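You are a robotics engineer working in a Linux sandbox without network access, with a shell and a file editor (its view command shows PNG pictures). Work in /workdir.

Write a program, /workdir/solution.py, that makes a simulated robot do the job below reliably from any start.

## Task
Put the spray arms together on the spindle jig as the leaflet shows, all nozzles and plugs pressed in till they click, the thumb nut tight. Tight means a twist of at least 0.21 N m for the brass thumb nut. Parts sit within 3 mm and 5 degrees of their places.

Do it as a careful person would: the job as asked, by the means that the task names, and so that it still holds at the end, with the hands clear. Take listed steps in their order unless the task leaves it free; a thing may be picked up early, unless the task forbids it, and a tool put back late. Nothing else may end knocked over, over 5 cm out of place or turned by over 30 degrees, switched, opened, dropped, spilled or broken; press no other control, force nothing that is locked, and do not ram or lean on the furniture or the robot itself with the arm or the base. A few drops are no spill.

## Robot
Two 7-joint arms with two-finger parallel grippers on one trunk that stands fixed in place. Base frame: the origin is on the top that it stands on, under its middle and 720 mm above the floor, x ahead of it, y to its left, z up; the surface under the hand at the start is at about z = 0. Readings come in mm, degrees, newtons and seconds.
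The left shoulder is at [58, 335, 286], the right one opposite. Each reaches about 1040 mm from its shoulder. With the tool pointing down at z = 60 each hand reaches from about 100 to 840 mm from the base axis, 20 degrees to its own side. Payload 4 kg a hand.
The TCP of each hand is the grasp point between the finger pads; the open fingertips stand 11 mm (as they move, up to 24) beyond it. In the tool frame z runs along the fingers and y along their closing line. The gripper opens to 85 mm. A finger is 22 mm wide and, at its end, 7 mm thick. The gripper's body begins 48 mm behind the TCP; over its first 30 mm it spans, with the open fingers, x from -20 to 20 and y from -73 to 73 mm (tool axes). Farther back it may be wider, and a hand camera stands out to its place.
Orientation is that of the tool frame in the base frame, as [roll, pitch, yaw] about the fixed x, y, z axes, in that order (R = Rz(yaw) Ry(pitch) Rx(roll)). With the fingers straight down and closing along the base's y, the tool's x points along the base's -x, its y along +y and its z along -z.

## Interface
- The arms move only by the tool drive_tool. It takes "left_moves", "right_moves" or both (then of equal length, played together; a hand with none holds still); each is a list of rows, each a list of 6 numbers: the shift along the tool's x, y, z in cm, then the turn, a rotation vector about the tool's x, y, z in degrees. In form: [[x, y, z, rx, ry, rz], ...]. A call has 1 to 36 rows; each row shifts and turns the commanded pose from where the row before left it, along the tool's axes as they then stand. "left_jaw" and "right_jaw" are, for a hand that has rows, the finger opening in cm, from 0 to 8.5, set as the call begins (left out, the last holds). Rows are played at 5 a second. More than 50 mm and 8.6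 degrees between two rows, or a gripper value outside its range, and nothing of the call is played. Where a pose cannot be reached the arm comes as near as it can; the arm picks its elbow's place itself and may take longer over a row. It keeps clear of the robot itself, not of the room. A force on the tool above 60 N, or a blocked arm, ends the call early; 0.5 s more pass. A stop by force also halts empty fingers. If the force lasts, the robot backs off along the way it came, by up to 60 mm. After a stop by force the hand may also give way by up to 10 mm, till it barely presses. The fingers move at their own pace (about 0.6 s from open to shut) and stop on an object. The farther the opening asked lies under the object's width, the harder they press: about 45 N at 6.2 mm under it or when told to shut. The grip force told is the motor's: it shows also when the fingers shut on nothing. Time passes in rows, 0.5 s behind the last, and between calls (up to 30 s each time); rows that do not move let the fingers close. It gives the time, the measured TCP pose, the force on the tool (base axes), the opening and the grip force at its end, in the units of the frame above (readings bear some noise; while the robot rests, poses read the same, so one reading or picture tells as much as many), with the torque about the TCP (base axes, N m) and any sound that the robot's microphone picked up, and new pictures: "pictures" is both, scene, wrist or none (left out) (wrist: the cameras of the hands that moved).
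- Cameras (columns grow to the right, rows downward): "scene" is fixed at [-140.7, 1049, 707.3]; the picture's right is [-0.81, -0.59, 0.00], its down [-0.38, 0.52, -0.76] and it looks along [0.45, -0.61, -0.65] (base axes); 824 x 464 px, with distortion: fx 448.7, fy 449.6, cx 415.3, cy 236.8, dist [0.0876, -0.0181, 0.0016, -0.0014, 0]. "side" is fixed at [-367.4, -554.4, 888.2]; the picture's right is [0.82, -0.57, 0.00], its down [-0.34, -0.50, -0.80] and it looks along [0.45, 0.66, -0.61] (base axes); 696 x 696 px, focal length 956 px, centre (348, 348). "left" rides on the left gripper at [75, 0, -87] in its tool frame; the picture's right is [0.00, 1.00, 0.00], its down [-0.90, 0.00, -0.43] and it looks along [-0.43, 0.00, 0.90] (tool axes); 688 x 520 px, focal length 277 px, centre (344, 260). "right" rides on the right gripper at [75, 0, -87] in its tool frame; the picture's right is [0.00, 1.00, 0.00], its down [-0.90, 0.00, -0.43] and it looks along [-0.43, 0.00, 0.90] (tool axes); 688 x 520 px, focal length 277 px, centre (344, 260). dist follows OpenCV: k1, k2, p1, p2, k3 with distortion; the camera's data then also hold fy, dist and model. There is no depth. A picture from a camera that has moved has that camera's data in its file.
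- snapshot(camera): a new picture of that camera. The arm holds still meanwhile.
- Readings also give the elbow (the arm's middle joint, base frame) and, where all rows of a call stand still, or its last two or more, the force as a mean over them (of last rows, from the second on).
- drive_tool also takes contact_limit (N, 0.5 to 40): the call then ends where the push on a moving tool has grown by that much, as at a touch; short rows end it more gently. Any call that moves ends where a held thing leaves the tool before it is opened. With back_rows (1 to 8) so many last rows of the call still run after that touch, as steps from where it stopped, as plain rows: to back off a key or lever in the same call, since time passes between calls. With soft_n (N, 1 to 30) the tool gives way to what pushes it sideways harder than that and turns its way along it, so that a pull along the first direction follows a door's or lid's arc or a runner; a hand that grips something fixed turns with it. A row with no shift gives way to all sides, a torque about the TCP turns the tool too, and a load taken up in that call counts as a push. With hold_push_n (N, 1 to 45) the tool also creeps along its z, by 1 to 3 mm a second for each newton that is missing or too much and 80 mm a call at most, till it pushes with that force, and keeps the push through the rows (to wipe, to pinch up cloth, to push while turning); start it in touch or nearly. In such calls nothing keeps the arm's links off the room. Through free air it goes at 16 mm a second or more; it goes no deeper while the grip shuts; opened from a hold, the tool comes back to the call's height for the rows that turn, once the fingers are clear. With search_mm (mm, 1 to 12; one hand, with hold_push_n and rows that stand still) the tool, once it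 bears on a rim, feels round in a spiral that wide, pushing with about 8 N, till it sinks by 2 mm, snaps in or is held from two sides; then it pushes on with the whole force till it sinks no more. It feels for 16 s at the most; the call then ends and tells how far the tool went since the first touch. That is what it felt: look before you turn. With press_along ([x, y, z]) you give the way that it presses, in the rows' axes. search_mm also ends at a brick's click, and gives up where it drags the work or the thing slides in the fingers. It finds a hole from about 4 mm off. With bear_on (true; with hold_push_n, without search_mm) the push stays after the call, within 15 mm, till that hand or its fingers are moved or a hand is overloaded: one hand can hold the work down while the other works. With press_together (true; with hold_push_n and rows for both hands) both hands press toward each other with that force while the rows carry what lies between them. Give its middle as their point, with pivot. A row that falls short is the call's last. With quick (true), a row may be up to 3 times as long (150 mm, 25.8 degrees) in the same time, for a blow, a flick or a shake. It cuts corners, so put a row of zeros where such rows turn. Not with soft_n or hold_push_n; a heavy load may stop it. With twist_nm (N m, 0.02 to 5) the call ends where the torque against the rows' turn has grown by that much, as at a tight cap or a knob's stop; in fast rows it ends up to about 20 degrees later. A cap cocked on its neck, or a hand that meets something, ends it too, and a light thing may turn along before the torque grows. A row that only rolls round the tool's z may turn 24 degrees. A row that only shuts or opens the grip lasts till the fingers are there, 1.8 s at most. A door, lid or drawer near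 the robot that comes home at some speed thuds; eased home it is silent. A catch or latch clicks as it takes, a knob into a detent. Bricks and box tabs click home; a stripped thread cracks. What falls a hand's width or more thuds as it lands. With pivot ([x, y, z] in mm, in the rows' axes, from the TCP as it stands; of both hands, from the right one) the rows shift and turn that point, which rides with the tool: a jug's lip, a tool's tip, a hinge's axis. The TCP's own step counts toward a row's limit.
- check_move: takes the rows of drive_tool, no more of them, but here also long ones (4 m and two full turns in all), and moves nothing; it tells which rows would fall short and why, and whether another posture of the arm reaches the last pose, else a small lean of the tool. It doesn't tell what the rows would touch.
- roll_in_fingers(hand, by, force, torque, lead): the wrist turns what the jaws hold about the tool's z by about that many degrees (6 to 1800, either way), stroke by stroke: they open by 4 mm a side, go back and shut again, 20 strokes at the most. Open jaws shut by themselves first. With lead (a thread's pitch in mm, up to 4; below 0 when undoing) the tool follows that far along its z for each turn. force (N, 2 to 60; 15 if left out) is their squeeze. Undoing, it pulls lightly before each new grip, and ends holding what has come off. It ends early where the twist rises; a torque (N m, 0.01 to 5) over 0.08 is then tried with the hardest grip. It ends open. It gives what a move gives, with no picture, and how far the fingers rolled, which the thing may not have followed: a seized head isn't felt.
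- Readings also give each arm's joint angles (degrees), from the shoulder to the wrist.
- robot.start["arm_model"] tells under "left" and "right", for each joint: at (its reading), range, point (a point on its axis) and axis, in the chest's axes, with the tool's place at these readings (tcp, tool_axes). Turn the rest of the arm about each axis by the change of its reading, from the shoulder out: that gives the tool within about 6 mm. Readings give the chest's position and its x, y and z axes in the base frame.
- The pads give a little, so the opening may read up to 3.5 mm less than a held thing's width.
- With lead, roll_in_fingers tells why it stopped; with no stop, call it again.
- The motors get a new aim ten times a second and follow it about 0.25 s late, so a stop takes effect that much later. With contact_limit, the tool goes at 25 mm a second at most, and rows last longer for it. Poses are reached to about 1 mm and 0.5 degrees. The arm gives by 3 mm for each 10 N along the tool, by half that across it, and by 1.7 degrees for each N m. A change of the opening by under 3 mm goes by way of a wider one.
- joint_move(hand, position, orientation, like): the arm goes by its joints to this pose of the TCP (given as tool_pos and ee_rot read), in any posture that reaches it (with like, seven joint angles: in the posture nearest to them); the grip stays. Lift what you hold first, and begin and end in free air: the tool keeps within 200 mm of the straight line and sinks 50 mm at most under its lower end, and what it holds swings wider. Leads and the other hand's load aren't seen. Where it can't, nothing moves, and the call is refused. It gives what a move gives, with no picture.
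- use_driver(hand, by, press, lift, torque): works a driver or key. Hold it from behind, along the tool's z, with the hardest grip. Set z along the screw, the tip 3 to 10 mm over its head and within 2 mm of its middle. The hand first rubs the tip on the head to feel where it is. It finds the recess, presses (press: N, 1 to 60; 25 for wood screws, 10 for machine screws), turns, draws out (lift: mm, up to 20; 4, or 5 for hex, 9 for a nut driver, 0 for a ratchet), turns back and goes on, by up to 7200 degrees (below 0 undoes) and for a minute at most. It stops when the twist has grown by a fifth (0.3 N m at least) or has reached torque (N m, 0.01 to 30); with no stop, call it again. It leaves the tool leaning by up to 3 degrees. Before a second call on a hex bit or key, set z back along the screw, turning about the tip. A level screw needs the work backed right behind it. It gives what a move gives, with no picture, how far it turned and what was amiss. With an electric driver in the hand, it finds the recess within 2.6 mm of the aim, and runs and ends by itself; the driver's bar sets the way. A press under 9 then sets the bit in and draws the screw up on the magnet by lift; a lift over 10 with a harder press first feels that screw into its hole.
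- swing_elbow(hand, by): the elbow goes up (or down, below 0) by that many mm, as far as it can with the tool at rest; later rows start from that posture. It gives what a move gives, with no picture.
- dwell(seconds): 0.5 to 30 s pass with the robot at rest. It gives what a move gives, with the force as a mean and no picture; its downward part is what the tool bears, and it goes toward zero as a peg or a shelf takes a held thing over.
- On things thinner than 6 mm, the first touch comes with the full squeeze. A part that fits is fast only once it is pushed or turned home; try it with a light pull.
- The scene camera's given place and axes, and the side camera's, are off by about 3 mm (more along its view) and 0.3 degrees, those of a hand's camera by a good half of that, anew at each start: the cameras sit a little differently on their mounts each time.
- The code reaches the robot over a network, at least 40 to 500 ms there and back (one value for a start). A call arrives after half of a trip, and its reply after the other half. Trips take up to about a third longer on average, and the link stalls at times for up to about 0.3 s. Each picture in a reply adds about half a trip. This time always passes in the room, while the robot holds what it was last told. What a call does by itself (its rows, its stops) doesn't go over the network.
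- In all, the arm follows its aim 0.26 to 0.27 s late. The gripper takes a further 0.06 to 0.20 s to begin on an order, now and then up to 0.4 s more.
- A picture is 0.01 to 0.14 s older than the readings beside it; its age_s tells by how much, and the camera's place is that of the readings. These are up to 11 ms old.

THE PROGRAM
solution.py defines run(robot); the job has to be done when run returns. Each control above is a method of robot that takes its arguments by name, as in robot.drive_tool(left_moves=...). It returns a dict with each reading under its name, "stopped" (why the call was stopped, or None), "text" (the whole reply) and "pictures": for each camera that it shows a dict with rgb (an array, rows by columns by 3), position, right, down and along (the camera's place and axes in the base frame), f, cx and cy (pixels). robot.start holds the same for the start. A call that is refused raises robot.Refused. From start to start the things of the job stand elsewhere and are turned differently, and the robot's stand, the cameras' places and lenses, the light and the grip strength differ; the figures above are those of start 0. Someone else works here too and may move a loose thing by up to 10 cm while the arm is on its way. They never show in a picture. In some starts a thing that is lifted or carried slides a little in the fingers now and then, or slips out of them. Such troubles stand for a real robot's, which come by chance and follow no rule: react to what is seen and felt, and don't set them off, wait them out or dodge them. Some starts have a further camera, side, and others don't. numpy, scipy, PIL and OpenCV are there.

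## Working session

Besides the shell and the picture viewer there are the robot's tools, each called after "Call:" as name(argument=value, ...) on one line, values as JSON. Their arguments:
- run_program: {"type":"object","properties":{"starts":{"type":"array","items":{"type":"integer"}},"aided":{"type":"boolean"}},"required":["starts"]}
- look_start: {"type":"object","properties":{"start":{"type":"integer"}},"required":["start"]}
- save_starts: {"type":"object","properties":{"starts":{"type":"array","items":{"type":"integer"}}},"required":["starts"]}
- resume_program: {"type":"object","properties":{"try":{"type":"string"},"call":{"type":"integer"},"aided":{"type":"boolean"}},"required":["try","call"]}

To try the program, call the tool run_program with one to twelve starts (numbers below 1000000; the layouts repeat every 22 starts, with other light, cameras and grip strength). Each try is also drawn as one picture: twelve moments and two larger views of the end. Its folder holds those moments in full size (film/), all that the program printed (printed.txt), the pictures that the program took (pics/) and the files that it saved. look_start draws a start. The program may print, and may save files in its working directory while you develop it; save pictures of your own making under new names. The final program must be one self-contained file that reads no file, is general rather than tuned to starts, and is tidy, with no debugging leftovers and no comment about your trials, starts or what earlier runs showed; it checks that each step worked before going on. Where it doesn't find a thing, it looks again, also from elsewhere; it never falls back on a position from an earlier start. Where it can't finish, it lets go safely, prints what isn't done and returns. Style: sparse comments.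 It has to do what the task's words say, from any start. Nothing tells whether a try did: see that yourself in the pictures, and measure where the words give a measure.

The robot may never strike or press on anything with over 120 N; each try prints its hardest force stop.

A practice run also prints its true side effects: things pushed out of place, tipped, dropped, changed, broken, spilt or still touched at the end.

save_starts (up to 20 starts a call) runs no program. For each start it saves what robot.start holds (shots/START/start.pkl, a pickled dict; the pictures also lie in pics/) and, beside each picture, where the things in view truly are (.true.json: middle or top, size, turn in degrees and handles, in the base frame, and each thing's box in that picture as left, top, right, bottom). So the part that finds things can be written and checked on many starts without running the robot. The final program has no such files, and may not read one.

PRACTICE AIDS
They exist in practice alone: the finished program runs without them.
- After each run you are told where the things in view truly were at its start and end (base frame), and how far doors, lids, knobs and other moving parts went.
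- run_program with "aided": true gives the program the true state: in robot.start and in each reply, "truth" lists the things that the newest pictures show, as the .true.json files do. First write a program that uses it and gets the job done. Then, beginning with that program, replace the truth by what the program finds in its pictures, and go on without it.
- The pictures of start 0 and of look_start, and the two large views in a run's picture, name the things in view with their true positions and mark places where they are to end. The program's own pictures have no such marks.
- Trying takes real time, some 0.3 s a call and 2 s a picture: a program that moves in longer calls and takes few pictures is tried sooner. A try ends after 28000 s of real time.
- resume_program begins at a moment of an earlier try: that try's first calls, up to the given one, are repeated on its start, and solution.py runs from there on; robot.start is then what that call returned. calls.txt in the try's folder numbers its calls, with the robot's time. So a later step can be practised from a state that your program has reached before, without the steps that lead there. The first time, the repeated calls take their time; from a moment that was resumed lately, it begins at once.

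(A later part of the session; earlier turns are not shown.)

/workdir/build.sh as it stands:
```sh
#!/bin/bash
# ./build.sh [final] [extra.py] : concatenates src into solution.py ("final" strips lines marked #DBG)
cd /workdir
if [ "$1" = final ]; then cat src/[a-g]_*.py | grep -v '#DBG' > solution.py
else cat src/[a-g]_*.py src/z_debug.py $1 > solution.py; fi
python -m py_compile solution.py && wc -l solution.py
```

```bash
cd /workdir; sed -n 291,520p src/g_job.py; cat src/z_debug.py
```

```text
    def carry(self, places):
        """Bring the load over the best of the places."""
        hand = self.hand
        room, pose, place = self.easiest(hand.load, places)
        if room < 0:
            raise Trouble(f"there is no room to set the {hand.load.kind.name}")
        log('put', hand.load.kind.name, place[:3, 3], 'room', round(room, 1), pose)  #DBG
        self.tried.append(pose)
        hand.travel(raised(pose, lift_over(hand.load.kind, place)), self.bench.blocks())
        return pose, place

    def release(self, lift):
        hand = self.hand
        width, hand.load = hand.load.width, None
        hand.set_gap(width + OPENING - 2)
        hand.move(backed(hand.pose, max(lift, 35)), step=12)

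    def set_down(self, places):
        hand, kind = self.hand, self.hand.load.kind
        pose, place = self.carry(places)
        hand.move(raised(pose, 6), step=5, contact_limit=3)
        if not hand.stopped:
            hand.move(raised(pose, -9), step=1, contact_limit=2)
        self.release(HOVER)
        if (part := Thing(kind, place)).stance == ON_EDGE:
            self.bench.search_near(part.middle)
        else:
            self.bench.loose.append(part)

    def press(self, force, search):
        down = self.hand.axes.T @ -UP
        self.hand.drive([STILL] * 4, hold_push_n=force, search_mm=search, press_along=down.tolist())

    def slide_on(self, pose, lift):
        """Lower the load along the spindle; tells whether it was felt to go all the way."""
        hand, before, aim = self.hand, np.inf, pose[:2]
        hand.move(raised(pose, lift - 8), step=5)
        for _ in range(5):
            hand.move(raised(pose, min(5, hand.point[2] - pose[2] - 1)), step=4, contact_limit=5)
            if not hand.stopped:
                hand.move(raised(pose, -5), step=1.5, contact_limit=4)
            short = hand.point[2] - pose[2]
            if short < 1.5 or before - 1 < short < 6:
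                return short < 1.5
            self.press(9, 4 if short < before - 1 else 7)
            if norm(hand.point[:2] - aim) > 11:
                break
            pose, before = np.r_[hand.point[:2], pose[2:]], short
        hand.move(raised(pose, lift), step=5)
        raise Trouble(f"the {hand.load.kind.name} does not go down the spindle")

    def click_in(self, pose):
        """Feel for the hole and press; tells whether the peg clicked or only went in."""
        hand, stem = self.hand, self.hand.load.kind.stem
        hand.sounds = ""
        for search in (5, 8):
            hand.move(raised(pose, stem + 6), step=5)
            hand.move(raised(pose, -2), step=1.5, contact_limit=3)
            self.press(30, search)
            if "snap" in hand.sounds or hand.point[2] < pose[2] + stem - 4:
                return "snap" in hand.sounds
            hand.move(raised(hand.pose, 8), step=4)
        hand.move(raised(pose, 24))
        raise Trouble(f"the {hand.load.kind.name} did not go into its hole")

    def push_home(self, peg):
        """Press on a peg's head with the shut fingers; tells whether it clicked or was felt to be down."""
        hand, down = self.hand, False
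        for pose in touching(placed(peg.where, UP * peg.kind.height), self.bench.blocks())[:1]:
            if self.touch(pose, peg.kind.stem):
                hand.sounds = ""
                self.press(35, 1)
                down = "snap" in hand.sounds or abs(hand.point[2] - pose[2]) < 2
            log('   pushed', hand.point[2] - pose[2], down)  #DBG
            hand.move(drawn_back(pose, HOVER), step=8)
        return down

    def accept(self, part, views):
        bench, kind = self.bench, part.kind
        self.tried, bench.cleared = [], []
        bench.loose = [thing for thing in bench.loose if thing.kind is not kind or norm(thing.middle - part.middle) > 15]
        bench.mounted.append(part)
        if kind in ARMS or kind in HOLES:
            bench.realign(views, self.mounted(HOLES[kind][0])[0] if kind in HOLES else part)

    def mount(self):
        hand, kind = self.hand, self.hand.load.kind
        pose, seat = self.carry(self.seats(kind))
        if kind in ARMS and hand.load_has_shifted():
            self.tried.pop()
            pose, seat = self.carry(self.seats(kind))
        lift, part = lift_over(kind, seat), Thing(kind, seat)
        felt = self.click_in(pose) if kind in HOLES else self.slide_on(pose, lift)
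        log('   seated', (hand.where @ hand.load.where)[:3, 3] - seat[:3, 3], felt)  #DBG
        self.release(lift)
        views = [hand.look()]
        seen = self.bench.is_seated(views, part)
        if not ((felt or self.push_home(part)) if kind in HOLES else seen or felt and kind not in ARMS):
            raise Trouble(f"the {kind.name} does not sit in its place")
        self.accept(part, views)

    def next_move(self, kind):
        """Mount one part of this kind, or bring it nearer to that."""
        bench = self.bench
        if all(thing.kind is not kind for thing in bench.loose):
            bench.hunt(kind)
        things = [thing for thing in bench.loose if thing.kind is kind]
        if not things:
            self.take_stock(kind)
            raise Trouble(f"the {kind.name} was not found")
        plan = self.plan(things)
        if not plan:
            if kind not in ARMS:
                self.drag_out(things[0])
            raise Trouble(f"there is no room to grip the {kind.name}")
        thing, load, pose, places = plan
        self.pick(thing, load, pose)
        if places:
            self.set_down(places)
        else:
            self.mount()

    def take_stock(self, kind):
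        """Measure the jig anew, and accept parts of this kind that turn out to sit in their places."""
        views = self.bench.follow_jig()
        for part in [Thing(kind, seat) for seat in self.seats(kind)]:
            near = showing(views, kind, part.where)
            if self.bench.is_seated(near, part) and (kind not in HOLES or self.push_home(part)):
                self.accept(part, views)

    def free_hand(self):
        hand, load = self.hand, self.hand.load
        if load and hand.gap < load.least:
            self.release(HOVER)
        elif load:
            self.set_down([place for stance in (1, -1, ON_EDGE, 0) for place in self.bench.open_places(load, stance, hand.point)])

    def recover(self, kind):
        """After a trouble: empty the hand, see how things stand on the jig, and look for what has been lost."""
        spot = self.hand.point
        self.free_hand()
        if norm((spot - self.bench.jig[:3, 3])[:2]) < 160 + kind.length / 2:
            self.take_stock(kind)
        if kind in self.bench.missing():
            self.bench.search_near(spot)

    def fit_parts(self, kind):
        troubles, upset = [], False
        for _ in range(20 + 2 * SET[kind]):
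            try:
                if upset:
                    self.recover(kind)
                    upset = False
                if len(self.mounted(kind)) == SET[kind]:
                    return
                self.next_move(kind)
            except Trouble as trouble:
                log('TROUBLE', trouble); print(trouble)  #DBG
                upset = True
                troubles.append((str(trouble), len(self.bench.mounted)))
                if troubles.count(troubles[-1]) > 5:
                    raise
        raise Trouble(f"the {kind.name} keeps giving trouble")

    def roll(self, by, torque):
        reply = self.hand.call("roll_in_fingers", hand="left", by=float(by), force=20, torque=torque,
                               lead=float(np.sign(by)) * THREAD_PITCH)
        return abs(reply["fingers rolled"]), "torque" in (self.hand.stopped or "")

    def screw_down(self, nut, torque):
        """Grip the nut and run it down; tells whether it came to a stop at that torque, after its whole travel."""
        hand, rolled = self.hand, 0
        grip = nearest_pose(hold(NUT), nut.where, np.r_[nut.middle, heading(nut.middle - SHOULDER["left"]) - 100, 0, 0])
        hand.travel(raised(grip, 30), self.bench.blocks(), gap=NUT.width + 12)
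        hand.move(raised(grip, 12), step=6)
        hand.close_in(grip, step=4, contact_limit=5)
        travel, stopped = 360 * (nut.where[2, 3] - NUT_SEAT) / THREAD_PITCH, False
        while rolled < travel + 400 and not stopped:
            angle, stopped = self.roll(min(1200, travel + 450 - rolled), torque)
            rolled += max(angle, 30)
        if stopped and rolled < travel - 500:
            self.roll(-rolled, torque)
            hand.set_gap(NUT.width + 12)
            stopped = False
        hand.move(raised(hand.pose, 40))
        return stopped

    def tighten(self):
        hand, nut = self.hand, self.mounted(NUT)[0]
        for torque in (0.3, 0.3, 0.27, 0.24):
            self.tight = self.screw_down(nut, torque)
            views, seated = [hand.look()], Thing(NUT, frame(at_height(nut.middle, NUT_SEAT)))
            if self.bench.is_seated(views, seated):
                nut.where = seated.where
            if self.tight:
                return
        raise Trouble("the thumb nut does not come tight")

    def assemble(self):
        bench = self.bench
        self.other.travel(PARKED, bench.blocks() + self.hand.blocks())
        bench.parked = self.other.blocks()
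        bench.survey(bench.find_jig())
        for kind in STEPS:
            self.fit_parts(kind)
        self.tighten()

    def withdraw(self):
        self.free_hand()
        self.hand.travel(raised(self.hand.pose, max(230 - self.hand.point[2], 0)), self.bench.blocks())

    def left_to_do(self):
        steps = [f"fit {count} x {kind.name}" for kind in STEPS if (count := SET[kind] - len(self.mounted(kind)))]
        return steps + ["tighten the thumb nut"] * (not self.tight)


def run(robot):
    job = Job(robot)
    for stage in (job.assemble, job.withdraw):
        try:
            stage()
        except Trouble as trouble:
            print(f"Stopped: {trouble}.")
    steps = job.left_to_do()
    print(f"Not done: {', '.join(steps)}." if steps else "The spray arms are assembled and the thumb nut is tight.")


import os, pickle, time
np.set_printoptions(precision=2, suppress=True, linewidth=250)
LOGF = open('log.txt', 'w') if __name__ != 'offline' else None
def log(*a):
    print(*a, file=LOGF, flush=True)
def log_reply(hand, name, options, reply):
    extra = {k: v for k, v in reply.items() if not k.startswith(('left', 'right', 'chest')) and k not in ('t', 'text', 'stopped', 'pictures', 'truth', 'stops so far', 'arm_model') and not k.startswith('stopped in')}
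    opts = {k: (len(v) if k.endswith('moves') else v) for k, v in options.items() if k not in ('hand', 'press_along')}
    hand.count = getattr(hand, 'count', 0) + 1
    log(f"  {reply['t']:.1f} {name[:5]}", ' '.join(f'{k[-5:]}={v}' for k, v in opts.items()), '->', hand.pose.round(1), 'F', hand.force, 'gap', hand.gap, 'J3', round(hand.joints[2]), f'J6 {hand.joints[5]:.0f}' * int(hand.joints[5] < 22), (reply['stopped'] or '').replace('the force on the tool changed by as much as was asked', 'touch').split('; the commanded')[0], extra or '')
```

```bash
cd /workdir; ./build.sh final; grep -n "log(\|log_reply\|truth\|DBG" solution.py; python -m pyflakes solution.py 2>&1 | head; cp solution.py tmp/final_v033.py; cp -r src tmp/src_v033
```

```text
1669 solution.py
python3.13: No module named pyflakes
```

Call:
run_program(starts=[88,89,90,91,92,93,94,95,96,97,98,99])

```text
start 88: the program ran to its end; ended at 1206 s after 496 calls; force stops 0; side effects: none; picture: runs/033_start88/film.png
truly, at the start (base frame, mm): wash arm middle [205.0, 538.0, 9.0], turned 4.0 degrees; rinse arm middle [298.0, 86.0, 8.0], turned -8.0 degrees; bearing bush middle [541.0, 581.0, 6.0], turned -140.0 degrees; spacer sleeve middle [609.0, 636.0, 14.0], turned -97.0 degrees; thrust ring middle [385.0, 10.0, 5.0], turned 40.0 degrees; wash nozzle middle [49.0, 638.0, 12.0], turned -171.0 degrees; wash nozzle middle [478.0, 579.0, 12.0], turned 77.0 degrees; wash nozzle middle [537.0, 737.0, 12.0], turned 3.0 degrees; large end plug middle [429.0, 641.0, 12.0], turned -106.0 degrees; wash nozzle middle [118.0, 695.0, 12.0], turned -39.0 degrees; wash nozzle middle [77.0, 744.0, 12.0], turned 91.0 degrees; wash nozzle middle [306.0, 774.0, 12.0], turned 154.0 degrees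; large end plug middle [372.0, 741.0, 12.0], turned 174.0 degrees; rinse nozzle middle [343.0, -10.0, 12.0], turned 90.0 degrees; small end plug middle [73.0, -42.0, 12.0], turned 66.0 degrees; small end plug middle [479.0, 47.0, 12.0], turned -89.0 degrees
truly, at the end (base frame, mm): wash arm middle [295.0, 319.0, 41.0], turned 90.0 degrees; rinse arm middle [296.0, 320.0, 85.0], turned 0.0 degrees; bearing bush middle [295.0, 320.0, 26.0], turned 136.0 degrees; spacer sleeve middle [295.0, 320.0, 64.0], turned 162.0 degrees; thrust ring middle [296.0, 320.0, 97.0], turned 65.0 degrees; wash nozzle middle [296.0, 427.0, 53.0], turned 103.0 degrees; wash nozzle middle [295.0, 269.0, 53.0], turned 95.0 degrees; wash nozzle middle [296.0, 398.0, 53.0], turned 134.0 degrees; large end plug middle [296.0, 459.0, 53.0], turned -103.0 degrees; wash nozzle middle [295.0, 369.0, 53.0], turned -144.0 degrees; wash nozzle middle [295.0, 211.0, 53.0], turned 15.0 degrees; wash nozzle middle [295.0, 240.0, 53.0], turned 36.0 degrees; large end plug middle [294.0, 179.0, 53.0], turned 15.0 degrees; rinse nozzle middle [348.0, 320.0, 96.0], turned 164.0 degrees; small end plug middle [176.0, 321.0, 96.0], turned 104.0 degrees; small end plug middle [416.0, 319.0, 95.0], turned -34.0 degrees
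The spray arms are assembled and the thumb nut is tight.

start 89: the program ran to its end; ended at 910 s after 399 calls; force stops 0; side effects: none; picture: runs/033_start89/film.png
truly, at the start (base frame, mm): wash arm middle [334.0, 494.0, 9.0], turned -5.0 degrees; rinse arm middle [321.0, 45.0, 8.0], turned 11.0 degrees; bearing bush middle [471.0, 629.0, 6.0], turned 165.0 degrees; spacer sleeve middle [453.0, 570.0, 14.0], turned -18.0 degrees; thrust ring middle [171.0, -35.0, 5.0], turned -89.0 degrees; wash nozzle middle [263.0, 699.0, 12.0], turned -146.0 degrees; wash nozzle middle [179.0, 721.0, 12.0], turned -153.0 degrees; wash nozzle middle [496.0, 563.0, 12.0], turned -54.0 degrees; large end plug middle [144.0, 263.0, 12.0], turned -104.0 degrees; wash nozzle middle [399.0, 709.0, 12.0], turned 175.0 degrees; wash nozzle middle [178.0, 413.0, 12.0], turned -125.0 degrees; wash nozzle middle [185.0, 612.0, 12.0], turned 164.0 degrees; large end plug middle [326.0, 686.0, 12.0], turned 55.0 degrees; rinse nozzle middle [580.0, -111.0, 12.0], turned -39.0 degrees; small end plug middle [136.0, 182.0, 12.0], turned -16.0 degrees; small end plug middle [94.0, -26.0, 12.0], turned 166.0 degrees
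truly, at the end (base frame, mm): wash arm middle [345.0, 271.0, 41.0], turned -90.0 degrees; rinse arm middle [345.0, 269.0, 85.0], turned -180.0 degrees; bearing bush middle [344.0, 270.0, 26.0], turned 61.0 degrees; spacer sleeve middle [345.0, 270.0, 64.0], turned -104.0 degrees; thrust ring middle [344.0, 269.0, 97.0], turned -76.0 degrees; wash nozzle middle [345.0, 350.0, 53.0], turned -164.0 degrees; wash nozzle middle [345.0, 192.0, 53.0], turned -154.0 degrees; wash nozzle middle [344.0, 379.0, 53.0], turned -52.0 degrees; large end plug middle [344.0, 411.0, 53.0], turned -103.0 degrees; wash nozzle middle [345.0, 221.0, 53.0], turned 132.0 degrees; wash nozzle middle [346.0, 163.0, 53.0], turned 145.0 degrees; wash nozzle middle [345.0, 321.0, 53.0], turned 35.0 degrees; large end plug middle [346.0, 131.0, 53.0], turned -1.0 degrees; rinse nozzle middle [430.0, 270.0, 95.0], turned 58.0 degrees; small end plug middle [225.0, 269.0, 95.0], turned -22.0 degrees; small end plug middle [466.0, 270.0, 96.0], turned 30.0 degrees
The spray arms are assembled and the thumb nut is tight.

start 90: the program ran to its end; ended at 969 s after 364 calls; force stops 0; side effects: none; picture: runs/033_start90/film.png
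truly, at the start (base frame, mm): wash arm middle [336.0, 594.0, 9.0], turned -2.0 degrees; rinse arm middle [354.0, 153.0, 8.0], turned -2.0 degrees; bearing bush middle [449.0, 806.0, 6.0], turned -134.0 degrees; spacer sleeve middle [519.0, 676.0, 14.0], turned -19.0 degrees; thrust ring middle [640.0, 29.0, 5.0], turned 114.0 degrees; wash nozzle middle [427.0, 657.0, 12.0], turned 172.0 degrees; wash nozzle middle [146.0, 381.0, 12.0], turned -61.0 degrees; wash nozzle middle [607.0, 711.0, 12.0], turned -72.0 degrees; large end plug middle [438.0, 716.0, 12.0], turned -109.0 degrees; wash nozzle middle [155.0, 437.0, 12.0], turned -65.0 degrees; wash nozzle middle [158.0, 475.0, 12.0], turned 159.0 degrees; wash nozzle middle [152.0, 608.0, 12.0], turned -162.0 degrees; large end plug middle [119.0, 768.0, 12.0], turned 4.0 degrees; rinse nozzle middle [142.0, 279.0, 12.0], turned 170.0 degrees; small end plug middle [88.0, 98.0, 12.0], turned -57.0 degrees; small end plug middle [589.0, 80.0, 12.0], turned 131.0 degrees
truly, at the end (base frame, mm): wash arm middle [345.0, 369.0, 41.0], turned 90.0 degrees; rinse arm middle [345.0, 370.0, 85.0], turned 0.0 degrees; bearing bush middle [345.0, 370.0, 26.0], turned -104.0 degrees; spacer sleeve middle [345.0, 370.0, 64.0], turned 6.0 degrees; thrust ring middle [346.0, 370.0, 97.0], turned 81.0 degrees; wash nozzle middle [346.0, 448.0, 53.0], turned 164.0 degrees; wash nozzle middle [345.0, 319.0, 53.0], turned -123.0 degrees; wash nozzle middle [346.0, 477.0, 53.0], turned -85.0 degrees; large end plug middle [346.0, 509.0, 53.0], turned -151.0 degrees; wash nozzle middle [345.0, 290.0, 53.0], turned -45.0 degrees; wash nozzle middle [345.0, 261.0, 53.0], turned -178.0 degrees; wash nozzle middle [346.0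, 419.0, 53.0], turned 92.0 degrees; large end plug middle [345.0, 229.0, 53.0], turned -12.0 degrees; rinse nozzle middle [293.0, 371.0, 95.0], turned 177.0 degrees; small end plug middle [465.0, 370.0, 96.0], turned -16.0 degrees; small end plug middle [225.0, 371.0, 95.0], turned -113.0 degrees
The spray arms are assembled and the thumb nut is tight.

start 91: the program ran to its end; ended at 538 s after 203 calls; force stops 0; side effects: none; picture: runs/033_start91/film.png
truly, at the start (base frame, mm): wash arm middle [262.0, 580.0, 9.0], turned 5.0 degrees; rinse arm middle [356.0, 162.0, 8.0], turned 1.0 degrees; bearing bush middle [144.0, 680.0, 6.0], turned 46.0 degrees; spacer sleeve middle [505.0, 621.0, 14.0], turned -163.0 degrees; thrust ring middle [83.0, 91.0, 5.0], turned -162.0 degrees; wash nozzle middle [470.0, 677.0, 12.0], turned 59.0 degrees; wash nozzle middle [555.0, 688.0, 12.0], turned 128.0 degrees; wash nozzle middle [515.0, 723.0, 12.0], turned -21.0 degrees; large end plug middle [258.0, 805.0, 12.0], turned 178.0 degrees; wash nozzle middle [96.0, 684.0, 12.0], turned 13.0 degrees; wash nozzle middle [430.0, 649.0, 12.0], turned -92.0 degrees; wash nozzle middle [321.0, 815.0, 12.0], turned 0.0 degrees; large end plug middle [372.0, 837.0, 12.0], turned -33.0 degrees; rinse nozzle middle [162.0, 195.0, 12.0], turned -4.0 degrees; small end plug middle [160.0, 362.0, 12.0], turned -148.0 degrees; small end plug middle [501.0, 8.0, 12.0], turned -159.0 degrees
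truly, at the end (base frame, mm): wash arm middle [345.0, 369.0, 41.0], turned 90.0 degrees; rinse arm middle [356.0, 162.0, 8.0], turned 1.0 degrees; bearing bush middle [346.0, 370.0, 26.0], turned 122.0 degrees; spacer sleeve middle [505.0, 621.0, 14.0], turned -163.0 degrees; thrust ring middle [83.0, 91.0, 5.0], turned -162.0 degrees; wash nozzle middle [443.0, 589.0, 8.0], turned -176.0 degrees; wash nozzle middle [555.0, 688.0, 12.0], turned 128.0 degrees; wash nozzle middle [515.0, 723.0, 12.0], turned -21.0 degrees; large end plug middle [258.0, 805.0, 12.0], turned 178.0 degrees; wash nozzle middle [344.0, 319.0, 53.0], turned -5.0 degrees; wash nozzle middle [344.0, 290.0, 53.0], turned 148.0 degrees; wash nozzle middle [321.0, 815.0, 12.0], turned 0.0 degrees; large end plug middle [372.0, 837.0, 12.0], turned -33.0 degrees; rinse nozzle middle [162.0, 195.0, 12.0], turned -4.0 degrees; small end plug middle [160.0, 362.0, 12.0], turned -148.0 degrees; small end plug middle [501.0, 8.0, 12.0], turned -159.0 degrees
Stopped: the wash nozzle was not where it had been seen.
Not done: fit 4 x wash nozzle, fit 2 x large end plug, fit 1 x spacer sleeve, fit 1 x rinse arm, fit 4 x rinse nozzle, fit 2 x small end plug, fit 1 x thrust ring, fit 1 x thumb nut, tighten the thumb nut.

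start 92: the program ran to its end; ended at 912 s after 384 calls; force stops 0; side effects: none; picture: runs/033_start92/film.png
truly, at the start (base frame, mm): wash arm middle [364.0, 497.0, 9.0], turned 2.0 degrees; rinse arm middle [342.0, 56.0, 8.0], turned -2.0 degrees; bearing bush middle [435.0, 574.0, 6.0], turned -75.0 degrees; spacer sleeve middle [308.0, 687.0, 14.0], turned -162.0 degrees; thrust ring middle [134.0, 14.0, 5.0], turned 34.0 degrees; wash nozzle middle [46.0, 589.0, 12.0], turned -94.0 degrees; wash nozzle middle [519.0, 552.0, 12.0], turned 102.0 degrees; wash nozzle middle [81.0, 445.0, 12.0], turned -40.0 degrees; large end plug middle [125.0, 710.0, 12.0], turned -130.0 degrees; wash nozzle middle [174.0, 377.0, 12.0], turned -112.0 degrees; wash nozzle middle [429.0, 693.0, 12.0], turned -3.0 degrees; wash nozzle middle [505.0, 601.0, 12.0], turned -60.0 degrees; large end plug middle [576.0, 537.0, 12.0], turned -142.0 degrees; rinse nozzle middle [184.0, 75.0, 12.0], turned 79.0 degrees; small end plug middle [79.0, -54.0, 12.0], turned 27.0 degrees; small end plug middle [398.0, 4.0, 12.0], turned -165.0 degrees
truly, at the end (base frame, mm): wash arm middle [345.0, 269.0, 41.0], turned -90.0 degrees; rinse arm middle [346.0, 270.0, 85.0], turned 180.0 degrees; bearing bush middle [346.0, 270.0, 26.0], turned -97.0 degrees; spacer sleeve middle [345.0, 269.0, 64.0], turned 163.0 degrees; thrust ring middle [345.0, 270.0, 97.0], turned 48.0 degrees; wash nozzle middle [345.0, 377.0, 53.0], turned -77.0 degrees; wash nozzle middle [346.0, 219.0, 53.0], turned 93.0 degrees; wash nozzle middle [345.0, 319.0, 53.0], turned -44.0 degrees; large end plug middle [345.0, 409.0, 53.0], turned 174.0 degrees; wash nozzle middle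 [345.0, 348.0, 53.0], turned 163.0 degrees; wash nozzle middle [346.0, 190.0, 53.0], turned -104.0 degrees; wash nozzle middle [346.0, 161.0, 53.0], turned -94.0 degrees; large end plug middle [346.0, 129.0, 53.0], turned 97.0 degrees; rinse nozzle middle [261.0, 271.0, 96.0], turned 87.0 degrees; small end plug middle [226.0, 271.0, 96.0], turned 74.0 degrees; small end plug middle [466.0, 270.0, 95.0], turned -99.0 degrees
The spray arms are assembled and the thumb nut is tight.

start 93: the program ran to its end; ended at 984 s after 383 calls; force stops 0; side effects: none; picture: runs/033_start93/film.png
truly, at the start (base frame, mm): wash arm middle [345.0, 512.0, 9.0], turned 1.0 degrees; rinse arm middle [353.0, 73.0, 8.0], turned -2.0 degrees; bearing bush middle [574.0, 627.0, 6.0], turned 165.0 degrees; spacer sleeve middle [510.0, 713.0, 14.0], turned -49.0 degrees; thrust ring middle [108.0, -78.0, 5.0], turned -138.0 degrees; wash nozzle middle [285.0, 717.0, 12.0], turned -78.0 degrees; wash nozzle middle [143.0, 459.0, 12.0], turned 67.0 degrees; wash nozzle middle [55.0, 459.0, 12.0], turned -14.0 degrees; large end plug middle [121.0, 628.0, 12.0], turned -155.0 degrees; wash nozzle middle [332.0, 704.0, 12.0], turned -68.0 degrees; wash nozzle middle [112.0, 579.0, 12.0], turned 14.0 degrees; wash nozzle middle [126.0, 674.0, 12.0], turned -31.0 degrees; large end plug middle [495.0, 589.0, 12.0], turned -40.0 degrees; rinse nozzle middle [560.0, -93.0, 12.0], turned -95.0 degrees; small end plug middle [275.0, 11.0, 12.0], turned 35.0 degrees; small end plug middle [404.0, -42.0, 12.0], turned 86.0 degrees
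truly, at the end (base frame, mm): wash arm middle [345.0, 270.0, 41.0], turned -90.0 degrees; rinse arm middle [345.0, 270.0, 85.0], turned -180.0 degrees; bearing bush middle [345.0, 270.0, 26.0], turned 74.0 degrees; spacer sleeve middle [346.0, 270.0, 64.0], turned -50.0 degrees; thrust ring middle [345.0, 271.0, 97.0], turned -133.0 degrees; wash nozzle middle [345.0, 220.0, 53.0], turned -87.0 degrees; wash nozzle middle [345.0, 349.0, 53.0], turned -53.0 degrees; wash nozzle middle [345.0, 320.0, 53.0], turned -13.0 degrees; large end plug middle [344.0, 410.0, 53.0], turned 150.0 degrees; wash nozzle middle [346.0, 191.0, 53.0], turned -107.0 degrees; wash nozzle middle [345.0, 378.0, 53.0], turned 47.0 degrees; wash nozzle middle [346.0, 162.0, 53.0], turned -40.0 degrees; large end plug middle [346.0, 130.0, 53.0], turned -63.0 degrees; rinse nozzle middle [260.0, 269.0, 96.0], turned 10.0 degrees; small end plug middle [466.0, 270.0, 96.0], turned 88.0 degrees; small end plug middle [225.0, 269.0, 95.0], turned 106.0 degrees
The spray arms are assembled and the thumb nut is tight.

start 94: the program ran to its end; ended at 1058 s after 376 calls; force stops 0; side effects: none; picture: runs/033_start94/film.png
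truly, at the start (base frame, mm): wash arm middle [350.0, 492.0, 9.0], turned -2.0 degrees; rinse arm middle [350.0, 52.0, 8.0], turned 2.0 degrees; bearing bush middle [225.0, 716.0, 6.0], turned -128.0 degrees; spacer sleeve middle [73.0, 564.0, 14.0], turned 110.0 degrees; thrust ring middle [385.0, -16.0, 5.0], turned 120.0 degrees; wash nozzle middle [292.0, 731.0, 12.0], turned 110.0 degrees; wash nozzle middle [122.0, 399.0, 12.0], turned -51.0 degrees; wash nozzle middle [474.0, 587.0, 12.0], turned 125.0 degrees; large end plug middle [181.0, 359.0, 12.0], turned 1.0 degrees; wash nozzle middle [420.0, 694.0, 12.0], turned 106.0 degrees; wash nozzle middle [496.0, 629.0, 12.0], turned 8.0 degrees; wash nozzle middle [567.0, 518.0, 12.0], turned 16.0 degrees; large end plug middle [284.0, 685.0, 12.0], turned 88.0 degrees; rinse nozzle middle [109.0, 136.0, 12.0], turned -74.0 degrees; small end plug middle [513.0, 19.0, 12.0], turned 22.0 degrees; small end plug middle [55.0, 156.0, 12.0], turned 27.0 degrees
truly, at the end (base frame, mm): wash arm middle [345.0, 271.0, 41.0], turned -90.0 degrees; rinse arm middle [345.0, 270.0, 85.0], turned 0.0 degrees; spacer sleeve middle [345.0, 270.0, 64.0], turned 60.0 degrees; thrust ring middle [345.0, 271.0, 97.0], turned -179.0 degrees; wash nozzle middle [345.0, 350.0, 53.0], turned 5.0 degrees; wash nozzle middle [345.0, 321.0, 53.0], turned -13.0 degrees; wash nozzle middle [345.0, 379.0, 53.0], turned 92.0 degrees; large end plug middle [344.0, 411.0, 53.0], turned -25.0 degrees; wash nozzle middle [345.0, 221.0, 53.0], turned 60.0 degrees; wash nozzle middle [345.0, 192.0, 53.0], turned -16.0 degrees; wash nozzle middle [346.0, 163.0, 53.0], turned -129.0 degrees; large end plug middle [346.0, 131.0, 53.0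], turned 29.0 degrees; rinse nozzle middle [260.0, 271.0, 96.0], turned -73.0 degrees; small end plug middle [465.0, 269.0, 95.0], turned 70.0 degrees; small end plug middle [224.0, 271.0, 96.0], turned 11.0 degrees; rinse nozzle middle [430.0, 269.0, 96.0], turned 0.0 degrees
The spray arms are assembled and the thumb nut is tight.

start 95: the program ran to its end; ended at 901 s after 386 calls; force stops 0; side effects: none; picture: runs/033_start95/film.png
truly, at the start (base frame, mm): wash arm middle [207.0, 506.0, 9.0], turned 177.0 degrees; rinse arm middle [331.0, 56.0, 8.0], turned 1.0 degrees; bearing bush middle [609.0, 632.0, 6.0], turned -177.0 degrees; spacer sleeve middle [470.0, 580.0, 14.0], turned -170.0 degrees; thrust ring middle [443.0, -19.0, 5.0], turned -77.0 degrees; wash nozzle middle [212.0, 717.0, 12.0], turned -142.0 degrees; wash nozzle middle [165.0, 587.0, 12.0], turned 55.0 degrees; wash nozzle middle [106.0, 383.0, 12.0], turned 3.0 degrees; large end plug middle [534.0, 572.0, 12.0], turned 69.0 degrees; wash nozzle middle [170.0, 270.0, 12.0], turned 49.0 degrees; wash nozzle middle [499.0, 642.0, 12.0], turned -66.0 degrees; wash nozzle middle [341.0, 705.0, 12.0], turned 153.0 degrees; large end plug middle [663.0, 510.0, 12.0], turned -74.0 degrees; small end plug middle [53.0, -129.0, 12.0], turned 147.0 degrees; small end plug middle [135.0, 43.0, 12.0], turned -94.0 degrees; rinse nozzle middle [446.0, -79.0, 12.0], turned 53.0 degrees
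truly, at the end (base frame, mm): wash arm middle [345.0, 270.0, 41.0], turned 90.0 degrees; rinse arm middle [346.0, 270.0, 85.0], turned 180.0 degrees; bearing bush middle [345.0, 270.0, 26.0], turned 87.0 degrees; spacer sleeve middle [345.0, 270.0, 64.0], turned -173.0 degrees; thrust ring middle [345.0, 269.0, 97.0], turned -7.0 degrees; wash nozzle middle [345.0, 378.0, 53.0], turned -149.0 degrees; wash nozzle middle [345.0, 349.0, 53.0], turned -51.0 degrees; wash nozzle middle [346.0, 162.0, 53.0], turned -145.0 degrees; large end plug middle [345.0, 410.0, 53.0], turned 44.0 degrees; wash nozzle middle [345.0, 320.0, 53.0], turned 137.0 degrees; wash nozzle middle [345.0, 191.0, 53.0], turned -74.0 degrees; wash nozzle middle [345.0, 220.0, 53.0], turned 144.0 degrees; large end plug middle [346.0, 130.0, 53.0], turned 101.0 degrees; rinse nozzle middle [294.0, 270.0, 96.0], turned 36.0 degrees; small end plug middle [226.0, 270.0, 95.0], turned -75.0 degrees; small end plug middle [466.0, 270.0, 96.0], turned -41.0 degrees
The spray arms are assembled and the thumb nut is tight.

start 96: the program ran to its end; ended at 905 s after 387 calls; force stops 0; side effects: none; picture: runs/033_start96/film.png
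truly, at the start (base frame, mm): wash arm middle [295.0, 532.0, 9.0], turned 2.0 degrees; rinse arm middle [289.0, 96.0, 8.0], turned 6.0 degrees; bearing bush middle [408.0, 634.0, 6.0], turned 39.0 degrees; spacer sleeve middle [242.0, 749.0, 14.0], turned -45.0 degrees; thrust ring middle [54.0, 115.0, 5.0], turned -155.0 degrees; wash nozzle middle [127.0, 618.0, 12.0], turned -85.0 degrees; wash nozzle middle [452.0, 733.0, 12.0], turned 80.0 degrees; wash nozzle middle [506.0, 601.0, 12.0], turned 1.0 degrees; large end plug middle [36.0, 616.0, 12.0], turned -146.0 degrees; wash nozzle middle [329.0, 753.0, 12.0], turned 170.0 degrees; wash nozzle middle [129.0, 715.0, 12.0], turned -170.0 degrees; wash nozzle middle [372.0, 765.0, 12.0], turned 26.0 degrees; large end plug middle [193.0, 748.0, 12.0], turned -16.0 degrees; rinse nozzle middle [444.0, -9.0, 12.0], turned -102.0 degrees; small end plug middle [395.0, -29.0, 12.0], turned -27.0 degrees; small end plug middle [7.0, 225.0, 12.0], turned 167.0 degrees
truly, at the end (base frame, mm): wash arm middle [295.0, 320.0, 41.0], turned -90.0 degrees; rinse arm middle [295.0, 320.0, 85.0], turned 0.0 degrees; bearing bush middle [295.0, 321.0, 26.0], turned 61.0 degrees; spacer sleeve middle [295.0, 320.0, 64.0], turned -85.0 degrees; thrust ring middle [296.0, 320.0, 97.0], turned -132.0 degrees; wash nozzle middle [296.0, 241.0, 53.0], turned 156.0 degrees; wash nozzle middle [295.0, 399.0, 53.0], turned -141.0 degrees; wash nozzle middle [295.0, 370.0, 53.0], turned 4.0 degrees; large end plug middle [294.0, 460.0, 53.0], turned 138.0 degrees; wash nozzle middle [296.0, 212.0, 53.0], turned 160.0 degrees; wash nozzle middle [295.0, 428.0, 53.0], turned -176.0 degrees; wash nozzle middle [295.0, 270.0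, 53.0], turned -153.0 degrees; large end plug middle [296.0, 180.0, 53.0], turned -86.0 degrees; rinse nozzle middle [380.0, 320.0, 96.0], turned -42.0 degrees; small end plug middle [415.0, 321.0, 96.0], turned 24.0 degrees; small end plug middle [175.0, 319.0, 96.0], turned -93.0 degrees
The spray arms are assembled and the thumb nut is tight.

start 97: the program ran to its end; ended at 995 s after 395 calls; force stops 0; side effects: none; picture: runs/033_start97/film.png
truly, at the start (base frame, mm): wash arm middle [251.0, 470.0, 9.0], turned 1.0 degrees; rinse arm middle [272.0, 52.0, 8.0], turned 2.0 degrees; bearing bush middle [570.0, 672.0, 6.0], turned -104.0 degrees; spacer sleeve middle [493.0, 559.0, 14.0], turned 22.0 degrees; thrust ring middle [530.0, -7.0, 5.0], turned 117.0 degrees; wash nozzle middle [373.0, 630.0, 12.0], turned -173.0 degrees; wash nozzle middle [26.0, 543.0, 12.0], turned -103.0 degrees; wash nozzle middle [396.0, 700.0, 12.0], turned -23.0 degrees; large end plug middle [265.0, 727.0, 12.0], turned 0.0 degrees; wash nozzle middle [121.0, 677.0, 12.0], turned 70.0 degrees; wash nozzle middle [370.0, 557.0, 12.0], turned 98.0 degrees; wash nozzle middle [29.0, 642.0, 12.0], turned -103.0 degrees; large end plug middle [435.0, 546.0, 12.0], turned -50.0 degrees; rinse nozzle middle [472.0, 25.0, 12.0], turned -136.0 degrees; small end plug middle [377.0, -29.0, 12.0], turned 0.0 degrees; small end plug middle [450.0, -48.0, 12.0], turned -36.0 degrees
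truly, at the end (base frame, mm): wash arm middle [295.0, 270.0, 41.0], turned -90.0 degrees; rinse arm middle [296.0, 270.0, 85.0], turned 0.0 degrees; spacer sleeve middle [295.0, 270.0, 64.0], turned 1.0 degrees; thrust ring middle [294.0, 270.0, 97.0], turned -164.0 degrees; wash nozzle middle [295.0, 349.0, 53.0], turned 179.0 degrees; wash nozzle middle [295.0, 320.0, 53.0], turned -147.0 degrees; wash nozzle middle [295.0, 378.0, 53.0], turned -80.0 degrees; large end plug middle [295.0, 410.0, 53.0], turned -30.0 degrees; wash nozzle middle [295.0, 191.0, 53.0], turned -48.0 degrees; wash nozzle middle [295.0, 162.0, 53.0], turned 34.0 degrees; wash nozzle middle [295.0, 220.0, 53.0], turned -160.0 degrees; large end plug middle [295.0, 130.0, 53.0], turned -168.0 degrees; rinse nozzle middle [381.0, 269.0, 96.0], turned -69.0 degrees; small end plug middle [416.0, 269.0, 96.0], turned -10.0 degrees; small end plug middle [175.0, 271.0, 96.0], turned 62.0 degrees; rinse nozzle middle [243.0, 270.0, 96.0], turned -136.0 degrees
The spray arms are assembled and the thumb nut is tight.

start 98: the program ran to its end; ended at 975 s after 386 calls; force stops 0; side effects: none; picture: runs/033_start98/film.png
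truly, at the start (base frame, mm): wash arm middle [350.0, 592.0, 9.0], turned 1.0 degrees; rinse arm middle [350.0, 152.0, 8.0], turned 2.0 degrees; bearing bush middle [616.0, 728.0, 6.0], turned 103.0 degrees; spacer sleeve middle [77.0, 676.0, 14.0], turned 27.0 degrees; thrust ring middle [615.0, 68.0, 5.0], turned 9.0 degrees; wash nozzle middle [465.0, 681.0, 12.0], turned -1.0 degrees; wash nozzle middle [152.0, 487.0, 12.0], turned 150.0 degrees; wash nozzle middle [178.0, 821.0, 12.0], turned -152.0 degrees; large end plug middle [51.0, 600.0, 12.0], turned 123.0 degrees; wash nozzle middle [546.0, 649.0, 12.0], turned 133.0 degrees; wash nozzle middle [532.0, 824.0, 12.0], turned -143.0 degrees; wash nozzle middle [104.0, 566.0, 12.0], turned 16.0 degrees; large end plug middle [377.0, 784.0, 12.0], turned -120.0 degrees; rinse nozzle middle [263.0, 107.0, 12.0], turned -177.0 degrees; small end plug middle [126.0, 76.0, 12.0], turned 159.0 degrees; small end plug middle [171.0, 138.0, 12.0], turned -74.0 degrees
truly, at the end (base frame, mm): wash arm middle [345.0, 371.0, 41.0], turned 90.0 degrees; rinse arm middle [345.0, 370.0, 85.0], turned 0.0 degrees; bearing bush middle [345.0, 370.0, 26.0], turned 47.0 degrees; spacer sleeve middle [344.0, 370.0, 64.0], turned 21.0 degrees; thrust ring middle [345.0, 370.0, 97.0], turned -23.0 degrees; wash nozzle middle [345.0, 421.0, 53.0], turned 21.0 degrees; wash nozzle middle [345.0, 321.0, 53.0], turned 63.0 degrees; wash nozzle middle [345.0, 263.0, 53.0], turned 131.0 degrees; large end plug middle [345.0, 511.0, 53.0], turned 123.0 degrees; wash nozzle middle [345.0, 450.0, 53.0], turned 141.0 degrees; wash nozzle middle [345.0, 479.0, 53.0], turned -140.0 degrees; wash nozzle middle [345.0, 292.0,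 53.0], turned 22.0 degrees; large end plug middle [345.0, 231.0, 53.0], turned 100.0 degrees; rinse nozzle middle [397.0, 370.0, 96.0], turned -88.0 degrees; small end plug middle [225.0, 371.0, 95.0], turned 176.0 degrees; small end plug middle [465.0, 369.0, 96.0], turned -44.0 degrees
The spray arms are assembled and the thumb nut is tight.

start 99: the program ran to its end; ended at 911 s after 404 calls; force stops 0; side effects: none; picture: runs/033_start99/film.png
truly, at the start (base frame, mm): wash arm middle [311.0, 589.0, 9.0], turned 2.0 degrees; rinse arm middle [350.0, 141.0, 8.0], turned 0.0 degrees; bearing bush middle [331.0, 807.0, 6.0], turned 35.0 degrees; spacer sleeve middle [536.0, 787.0, 14.0], turned -133.0 degrees; thrust ring middle [172.0, 136.0, 5.0], turned -85.0 degrees; wash nozzle middle [141.0, 805.0, 12.0], turned 25.0 degrees; wash nozzle middle [576.0, 694.0, 12.0], turned -158.0 degrees; wash nozzle middle [174.0, 526.0, 12.0], turned -61.0 degrees; large end plug middle [52.0, 609.0, 12.0], turned 20.0 degrees; wash nozzle middle [506.0, 676.0, 12.0], turned -144.0 degrees; wash nozzle middle [83.0, 772.0, 12.0], turned -112.0 degrees; wash nozzle middle [477.0, 839.0, 12.0], turned 144.0 degrees; large end plug middle [425.0, 720.0, 12.0], turned 149.0 degrees; rinse nozzle middle [545.0, 126.0, 12.0], turned 68.0 degrees; small end plug middle [493.0, 18.0, 12.0], turned -148.0 degrees; small end plug middle [166.0, 256.0, 12.0], turned 96.0 degrees
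truly, at the end (base frame, mm): wash arm middle [345.0, 370.0, 41.0], turned 90.0 degrees; rinse arm middle [345.0, 370.0, 85.0], turned 0.0 degrees; bearing bush middle [345.0, 370.0, 26.0], turned 0.0 degrees; spacer sleeve middle [345.0, 370.0, 64.0], turned -127.0 degrees; thrust ring middle [344.0, 370.0, 97.0], turned -55.0 degrees; wash nozzle middle [346.0, 262.0, 53.0], turned -3.0 degrees; wash nozzle middle [345.0, 449.0, 53.0], turned -172.0 degrees; wash nozzle middle [345.0, 320.0, 53.0], turned -59.0 degrees; large end plug middle [346.0, 230.0, 53.0], turned 13.0 degrees; wash nozzle middle [345.0, 420.0, 53.0], turned -122.0 degrees; wash nozzle middle [345.0, 291.0, 53.0], turned -117.0 degrees; wash nozzle middle [345.0, 478.0, 53.0], turned 164.0 degrees; large end plug middle [344.0, 510.0, 53.0], turned 172.0 degrees; rinse nozzle middle [430.0, 370.0, 96.0], turned 132.0 degrees; small end plug middle [465.0, 370.0, 96.0], turned -64.0 degrees; small end plug middle [225.0, 371.0, 96.0], turned 105.0 degrees
The spray arms are assembled and the thumb nut is tight.
```

```bash
cd /workdir; ls runs/033_start91; cat runs/033_start91/printed.txt; wc -l runs/033_start91/calls.txt; sed -n '95,205p' runs/033_start91/calls.txt | cut -c1-170; ls runs/033_start91/pics | tail -70 | grep png | tr '\n' ' '
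```

```text
calls.txt
film
film.png
pics
printed.txt
solution.py
Stopped: the wash nozzle was not where it had been seen.
Not done: fit 4 x wash nozzle, fit 2 x large end plug, fit 1 x spacer sleeve, fit 1 x rinse arm, fit 4 x rinse nozzle, fit 2 x small end plug, fit 1 x thrust ring, fit 1 x thumb nut, tighten the thumb nut.
203 runs/033_start91/calls.txt
95 223.4 s drive_tool
96 224.7 s drive_tool
97 224.9 s snapshot
98 228.1 s drive_tool
99 228.2 s snapshot
100 231.6 s drive_tool
101 231.8 s snapshot
102 234.3 s drive_tool
103 234.5 s snapshot
104 246.9 s drive_tool
105 247.1 s snapshot
106 262.8 s drive_tool
107 263.0 s snapshot
108 280.7 s drive_tool
109 280.9 s snapshot
110 284.2 s drive_tool
111 284.4 s snapshot
112 286.2 s drive_tool
113 286.4 s snapshot
114 298.1 s drive_tool
115 298.3 s snapshot
116 317.1 s drive_tool
117 317.3 s snapshot
118 341.3 s drive_tool
119 341.5 s snapshot
120 345.6 s drive_tool
121 348.0 s joint_move
122 350.3 s joint_move
123 350.5 s snapshot
124 354.5 s drive_tool
125 354.7 s snapshot
126 373.0 s drive_tool
127 373.2 s snapshot
128 376.5 s drive_tool
129 376.7 s snapshot
130 380.1 s drive_tool
131 383.1 s joint_move
132 383.3 s snapshot
133 386.0 s drive_tool
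134 386.2 s snapshot
135 389.0 s drive_tool
136 391.5 s drive_tool
137 393.2 s swing_elbow
138 393.4 s snapshot
139 396.6 s drive_tool
140 396.8 s snapshot
141 399.2 s drive_tool
142 399.4 s snapshot
143 405.9 s drive_tool
144 408.4 s drive_tool
145 408.6 s snapshot
146 412.6 s drive_tool
147 412.8 s snapshot
148 415.1 s drive_tool
149 415.2 s snapshot
150 425.2 s drive_tool
151 428.3 s drive_tool
152 430.0 s swing_elbow
153 430.2 s snapshot
154 431.5 s drive_tool
155 431.6 s snapshot
156 433.5 s drive_tool
157 434.6 s drive_tool
158 435.9 s drive_tool
159 437.4 s drive_tool
160 441.0 s drive_tool
161 444.5 s drive_tool
162 446.2 s swing_elbow
163 448.6 s drive_tool
164 451.3 s drive_tool
165 452.6 s drive_tool
166 454.1 s drive_tool
167 458.9 s drive_tool
168 462.4 s drive_tool
169 462.6 s snapshot
170 466.5 s drive_tool
171 469.2 s drive_tool
172 469.4 s snapshot
173 472.7 s drive_tool
174 472.9 s snapshot
175 479.4 s drive_tool
176 483.3 s drive_tool
177 484.8 s swing_elbow
178 485.0 s snapshot
179 487.5 s drive_tool
180 487.7 s snapshot
181 490.4 s drive_tool
182 493.0 s drive_tool
183 493.1 s snapshot
184 497.8 s drive_tool
185 498.0 s snapshot
186 503.2 s drive_tool
187 503.4 s snapshot
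188 508.3 s drive_tool
189 508.4 s snapshot
190 511.2 s drive_tool
191 511.4 s snapshot
192 516.0 s drive_tool
193 516.2 s snapshot
194 520.1 s drive_tool
195 520.3 s snapshot
196 522.3 s drive_tool
197 522.4 s snapshot
198 527.3 s drive_tool
199 530.4 s drive_tool
200 530.6 s snapshot
201 534.8 s drive_tool
202 535.0 s snapshot
203 538.2 s drive_tool
136_left.png 138_left.png 140_left.png 143_left.png 146_left.png 149_left.png 153_left.png 155_left.png 158_left.png 160_left.png 163_left.png 165_left.png 170_left.png 172_left.png 174_left.png 177_left.png 179_left.png 182_left.png 186_left.png 188_left.png 204_left.png 207_left.png 209_left.png 213_left.png 216_left.png 219_left.png 221_left.png 223_left.png 225_left.png 227_left.png 230_left.png 232_left.png 234_left.png 237_left.png 239_left.png 
```

View /workdir/runs/033_start91/film.png

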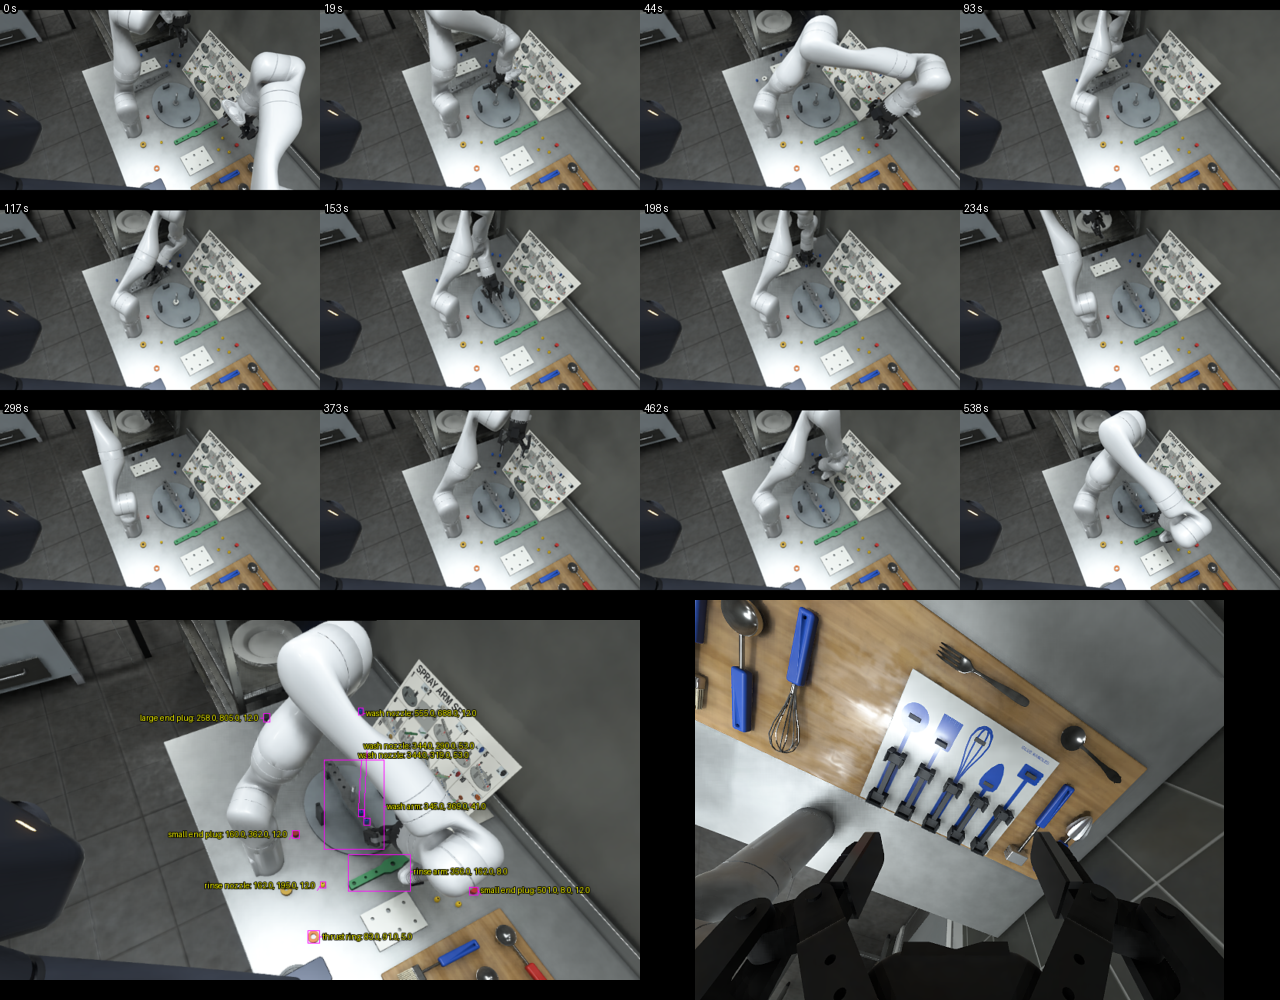

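```bash
cd /workdir; cat > tmp/mon.py <<'E'
import sys, glob, cv2, numpy as np, json
run, a, b = sys.argv[1], int(sys.argv[2]), int(sys.argv[3])
fs = [f for f in sorted(glob.glob(f'runs/{run}/pics/*_left.png')) if a <= int(f.split('/')[-1].split('_')[0]) <= b]
ims = []
for f in fs:
    im = cv2.resize(cv2.imread(f), (344, 260))
    cv2.putText(im, f.split('/')[-1][:3], (4, 16), 0, 0.6, (0, 255, 255), 2)
    ims.append(im)
while len(ims) % 5: ims.append(0 * ims[0])
cv2.imwrite('tmp/a.png', np.vstack([np.hstack(ims[i:i + 5]) for i in range(0, len(ims), 5)]))
print(len(fs))
E
ls runs/033_start91/pics | grep left.png | tr '\n' ' ' | sed 's/_left.png//g'; python tmp/mon.py 033_start91 95 160; ./build.sh
```

```text
000 005 008 010 013 015 018 020 023 025 028 030 033 035 040 043 058 060 062 070 083 086 088 101 103 105 120 122 124 127 130 133 136 138 140 143 146 149 153 155 158 160 163 165 170 172 174 177 179 182 186 188 204 207 209 213 216 219 221 223 225 227 230 232 234 237 239 19
1699 solution.py
```

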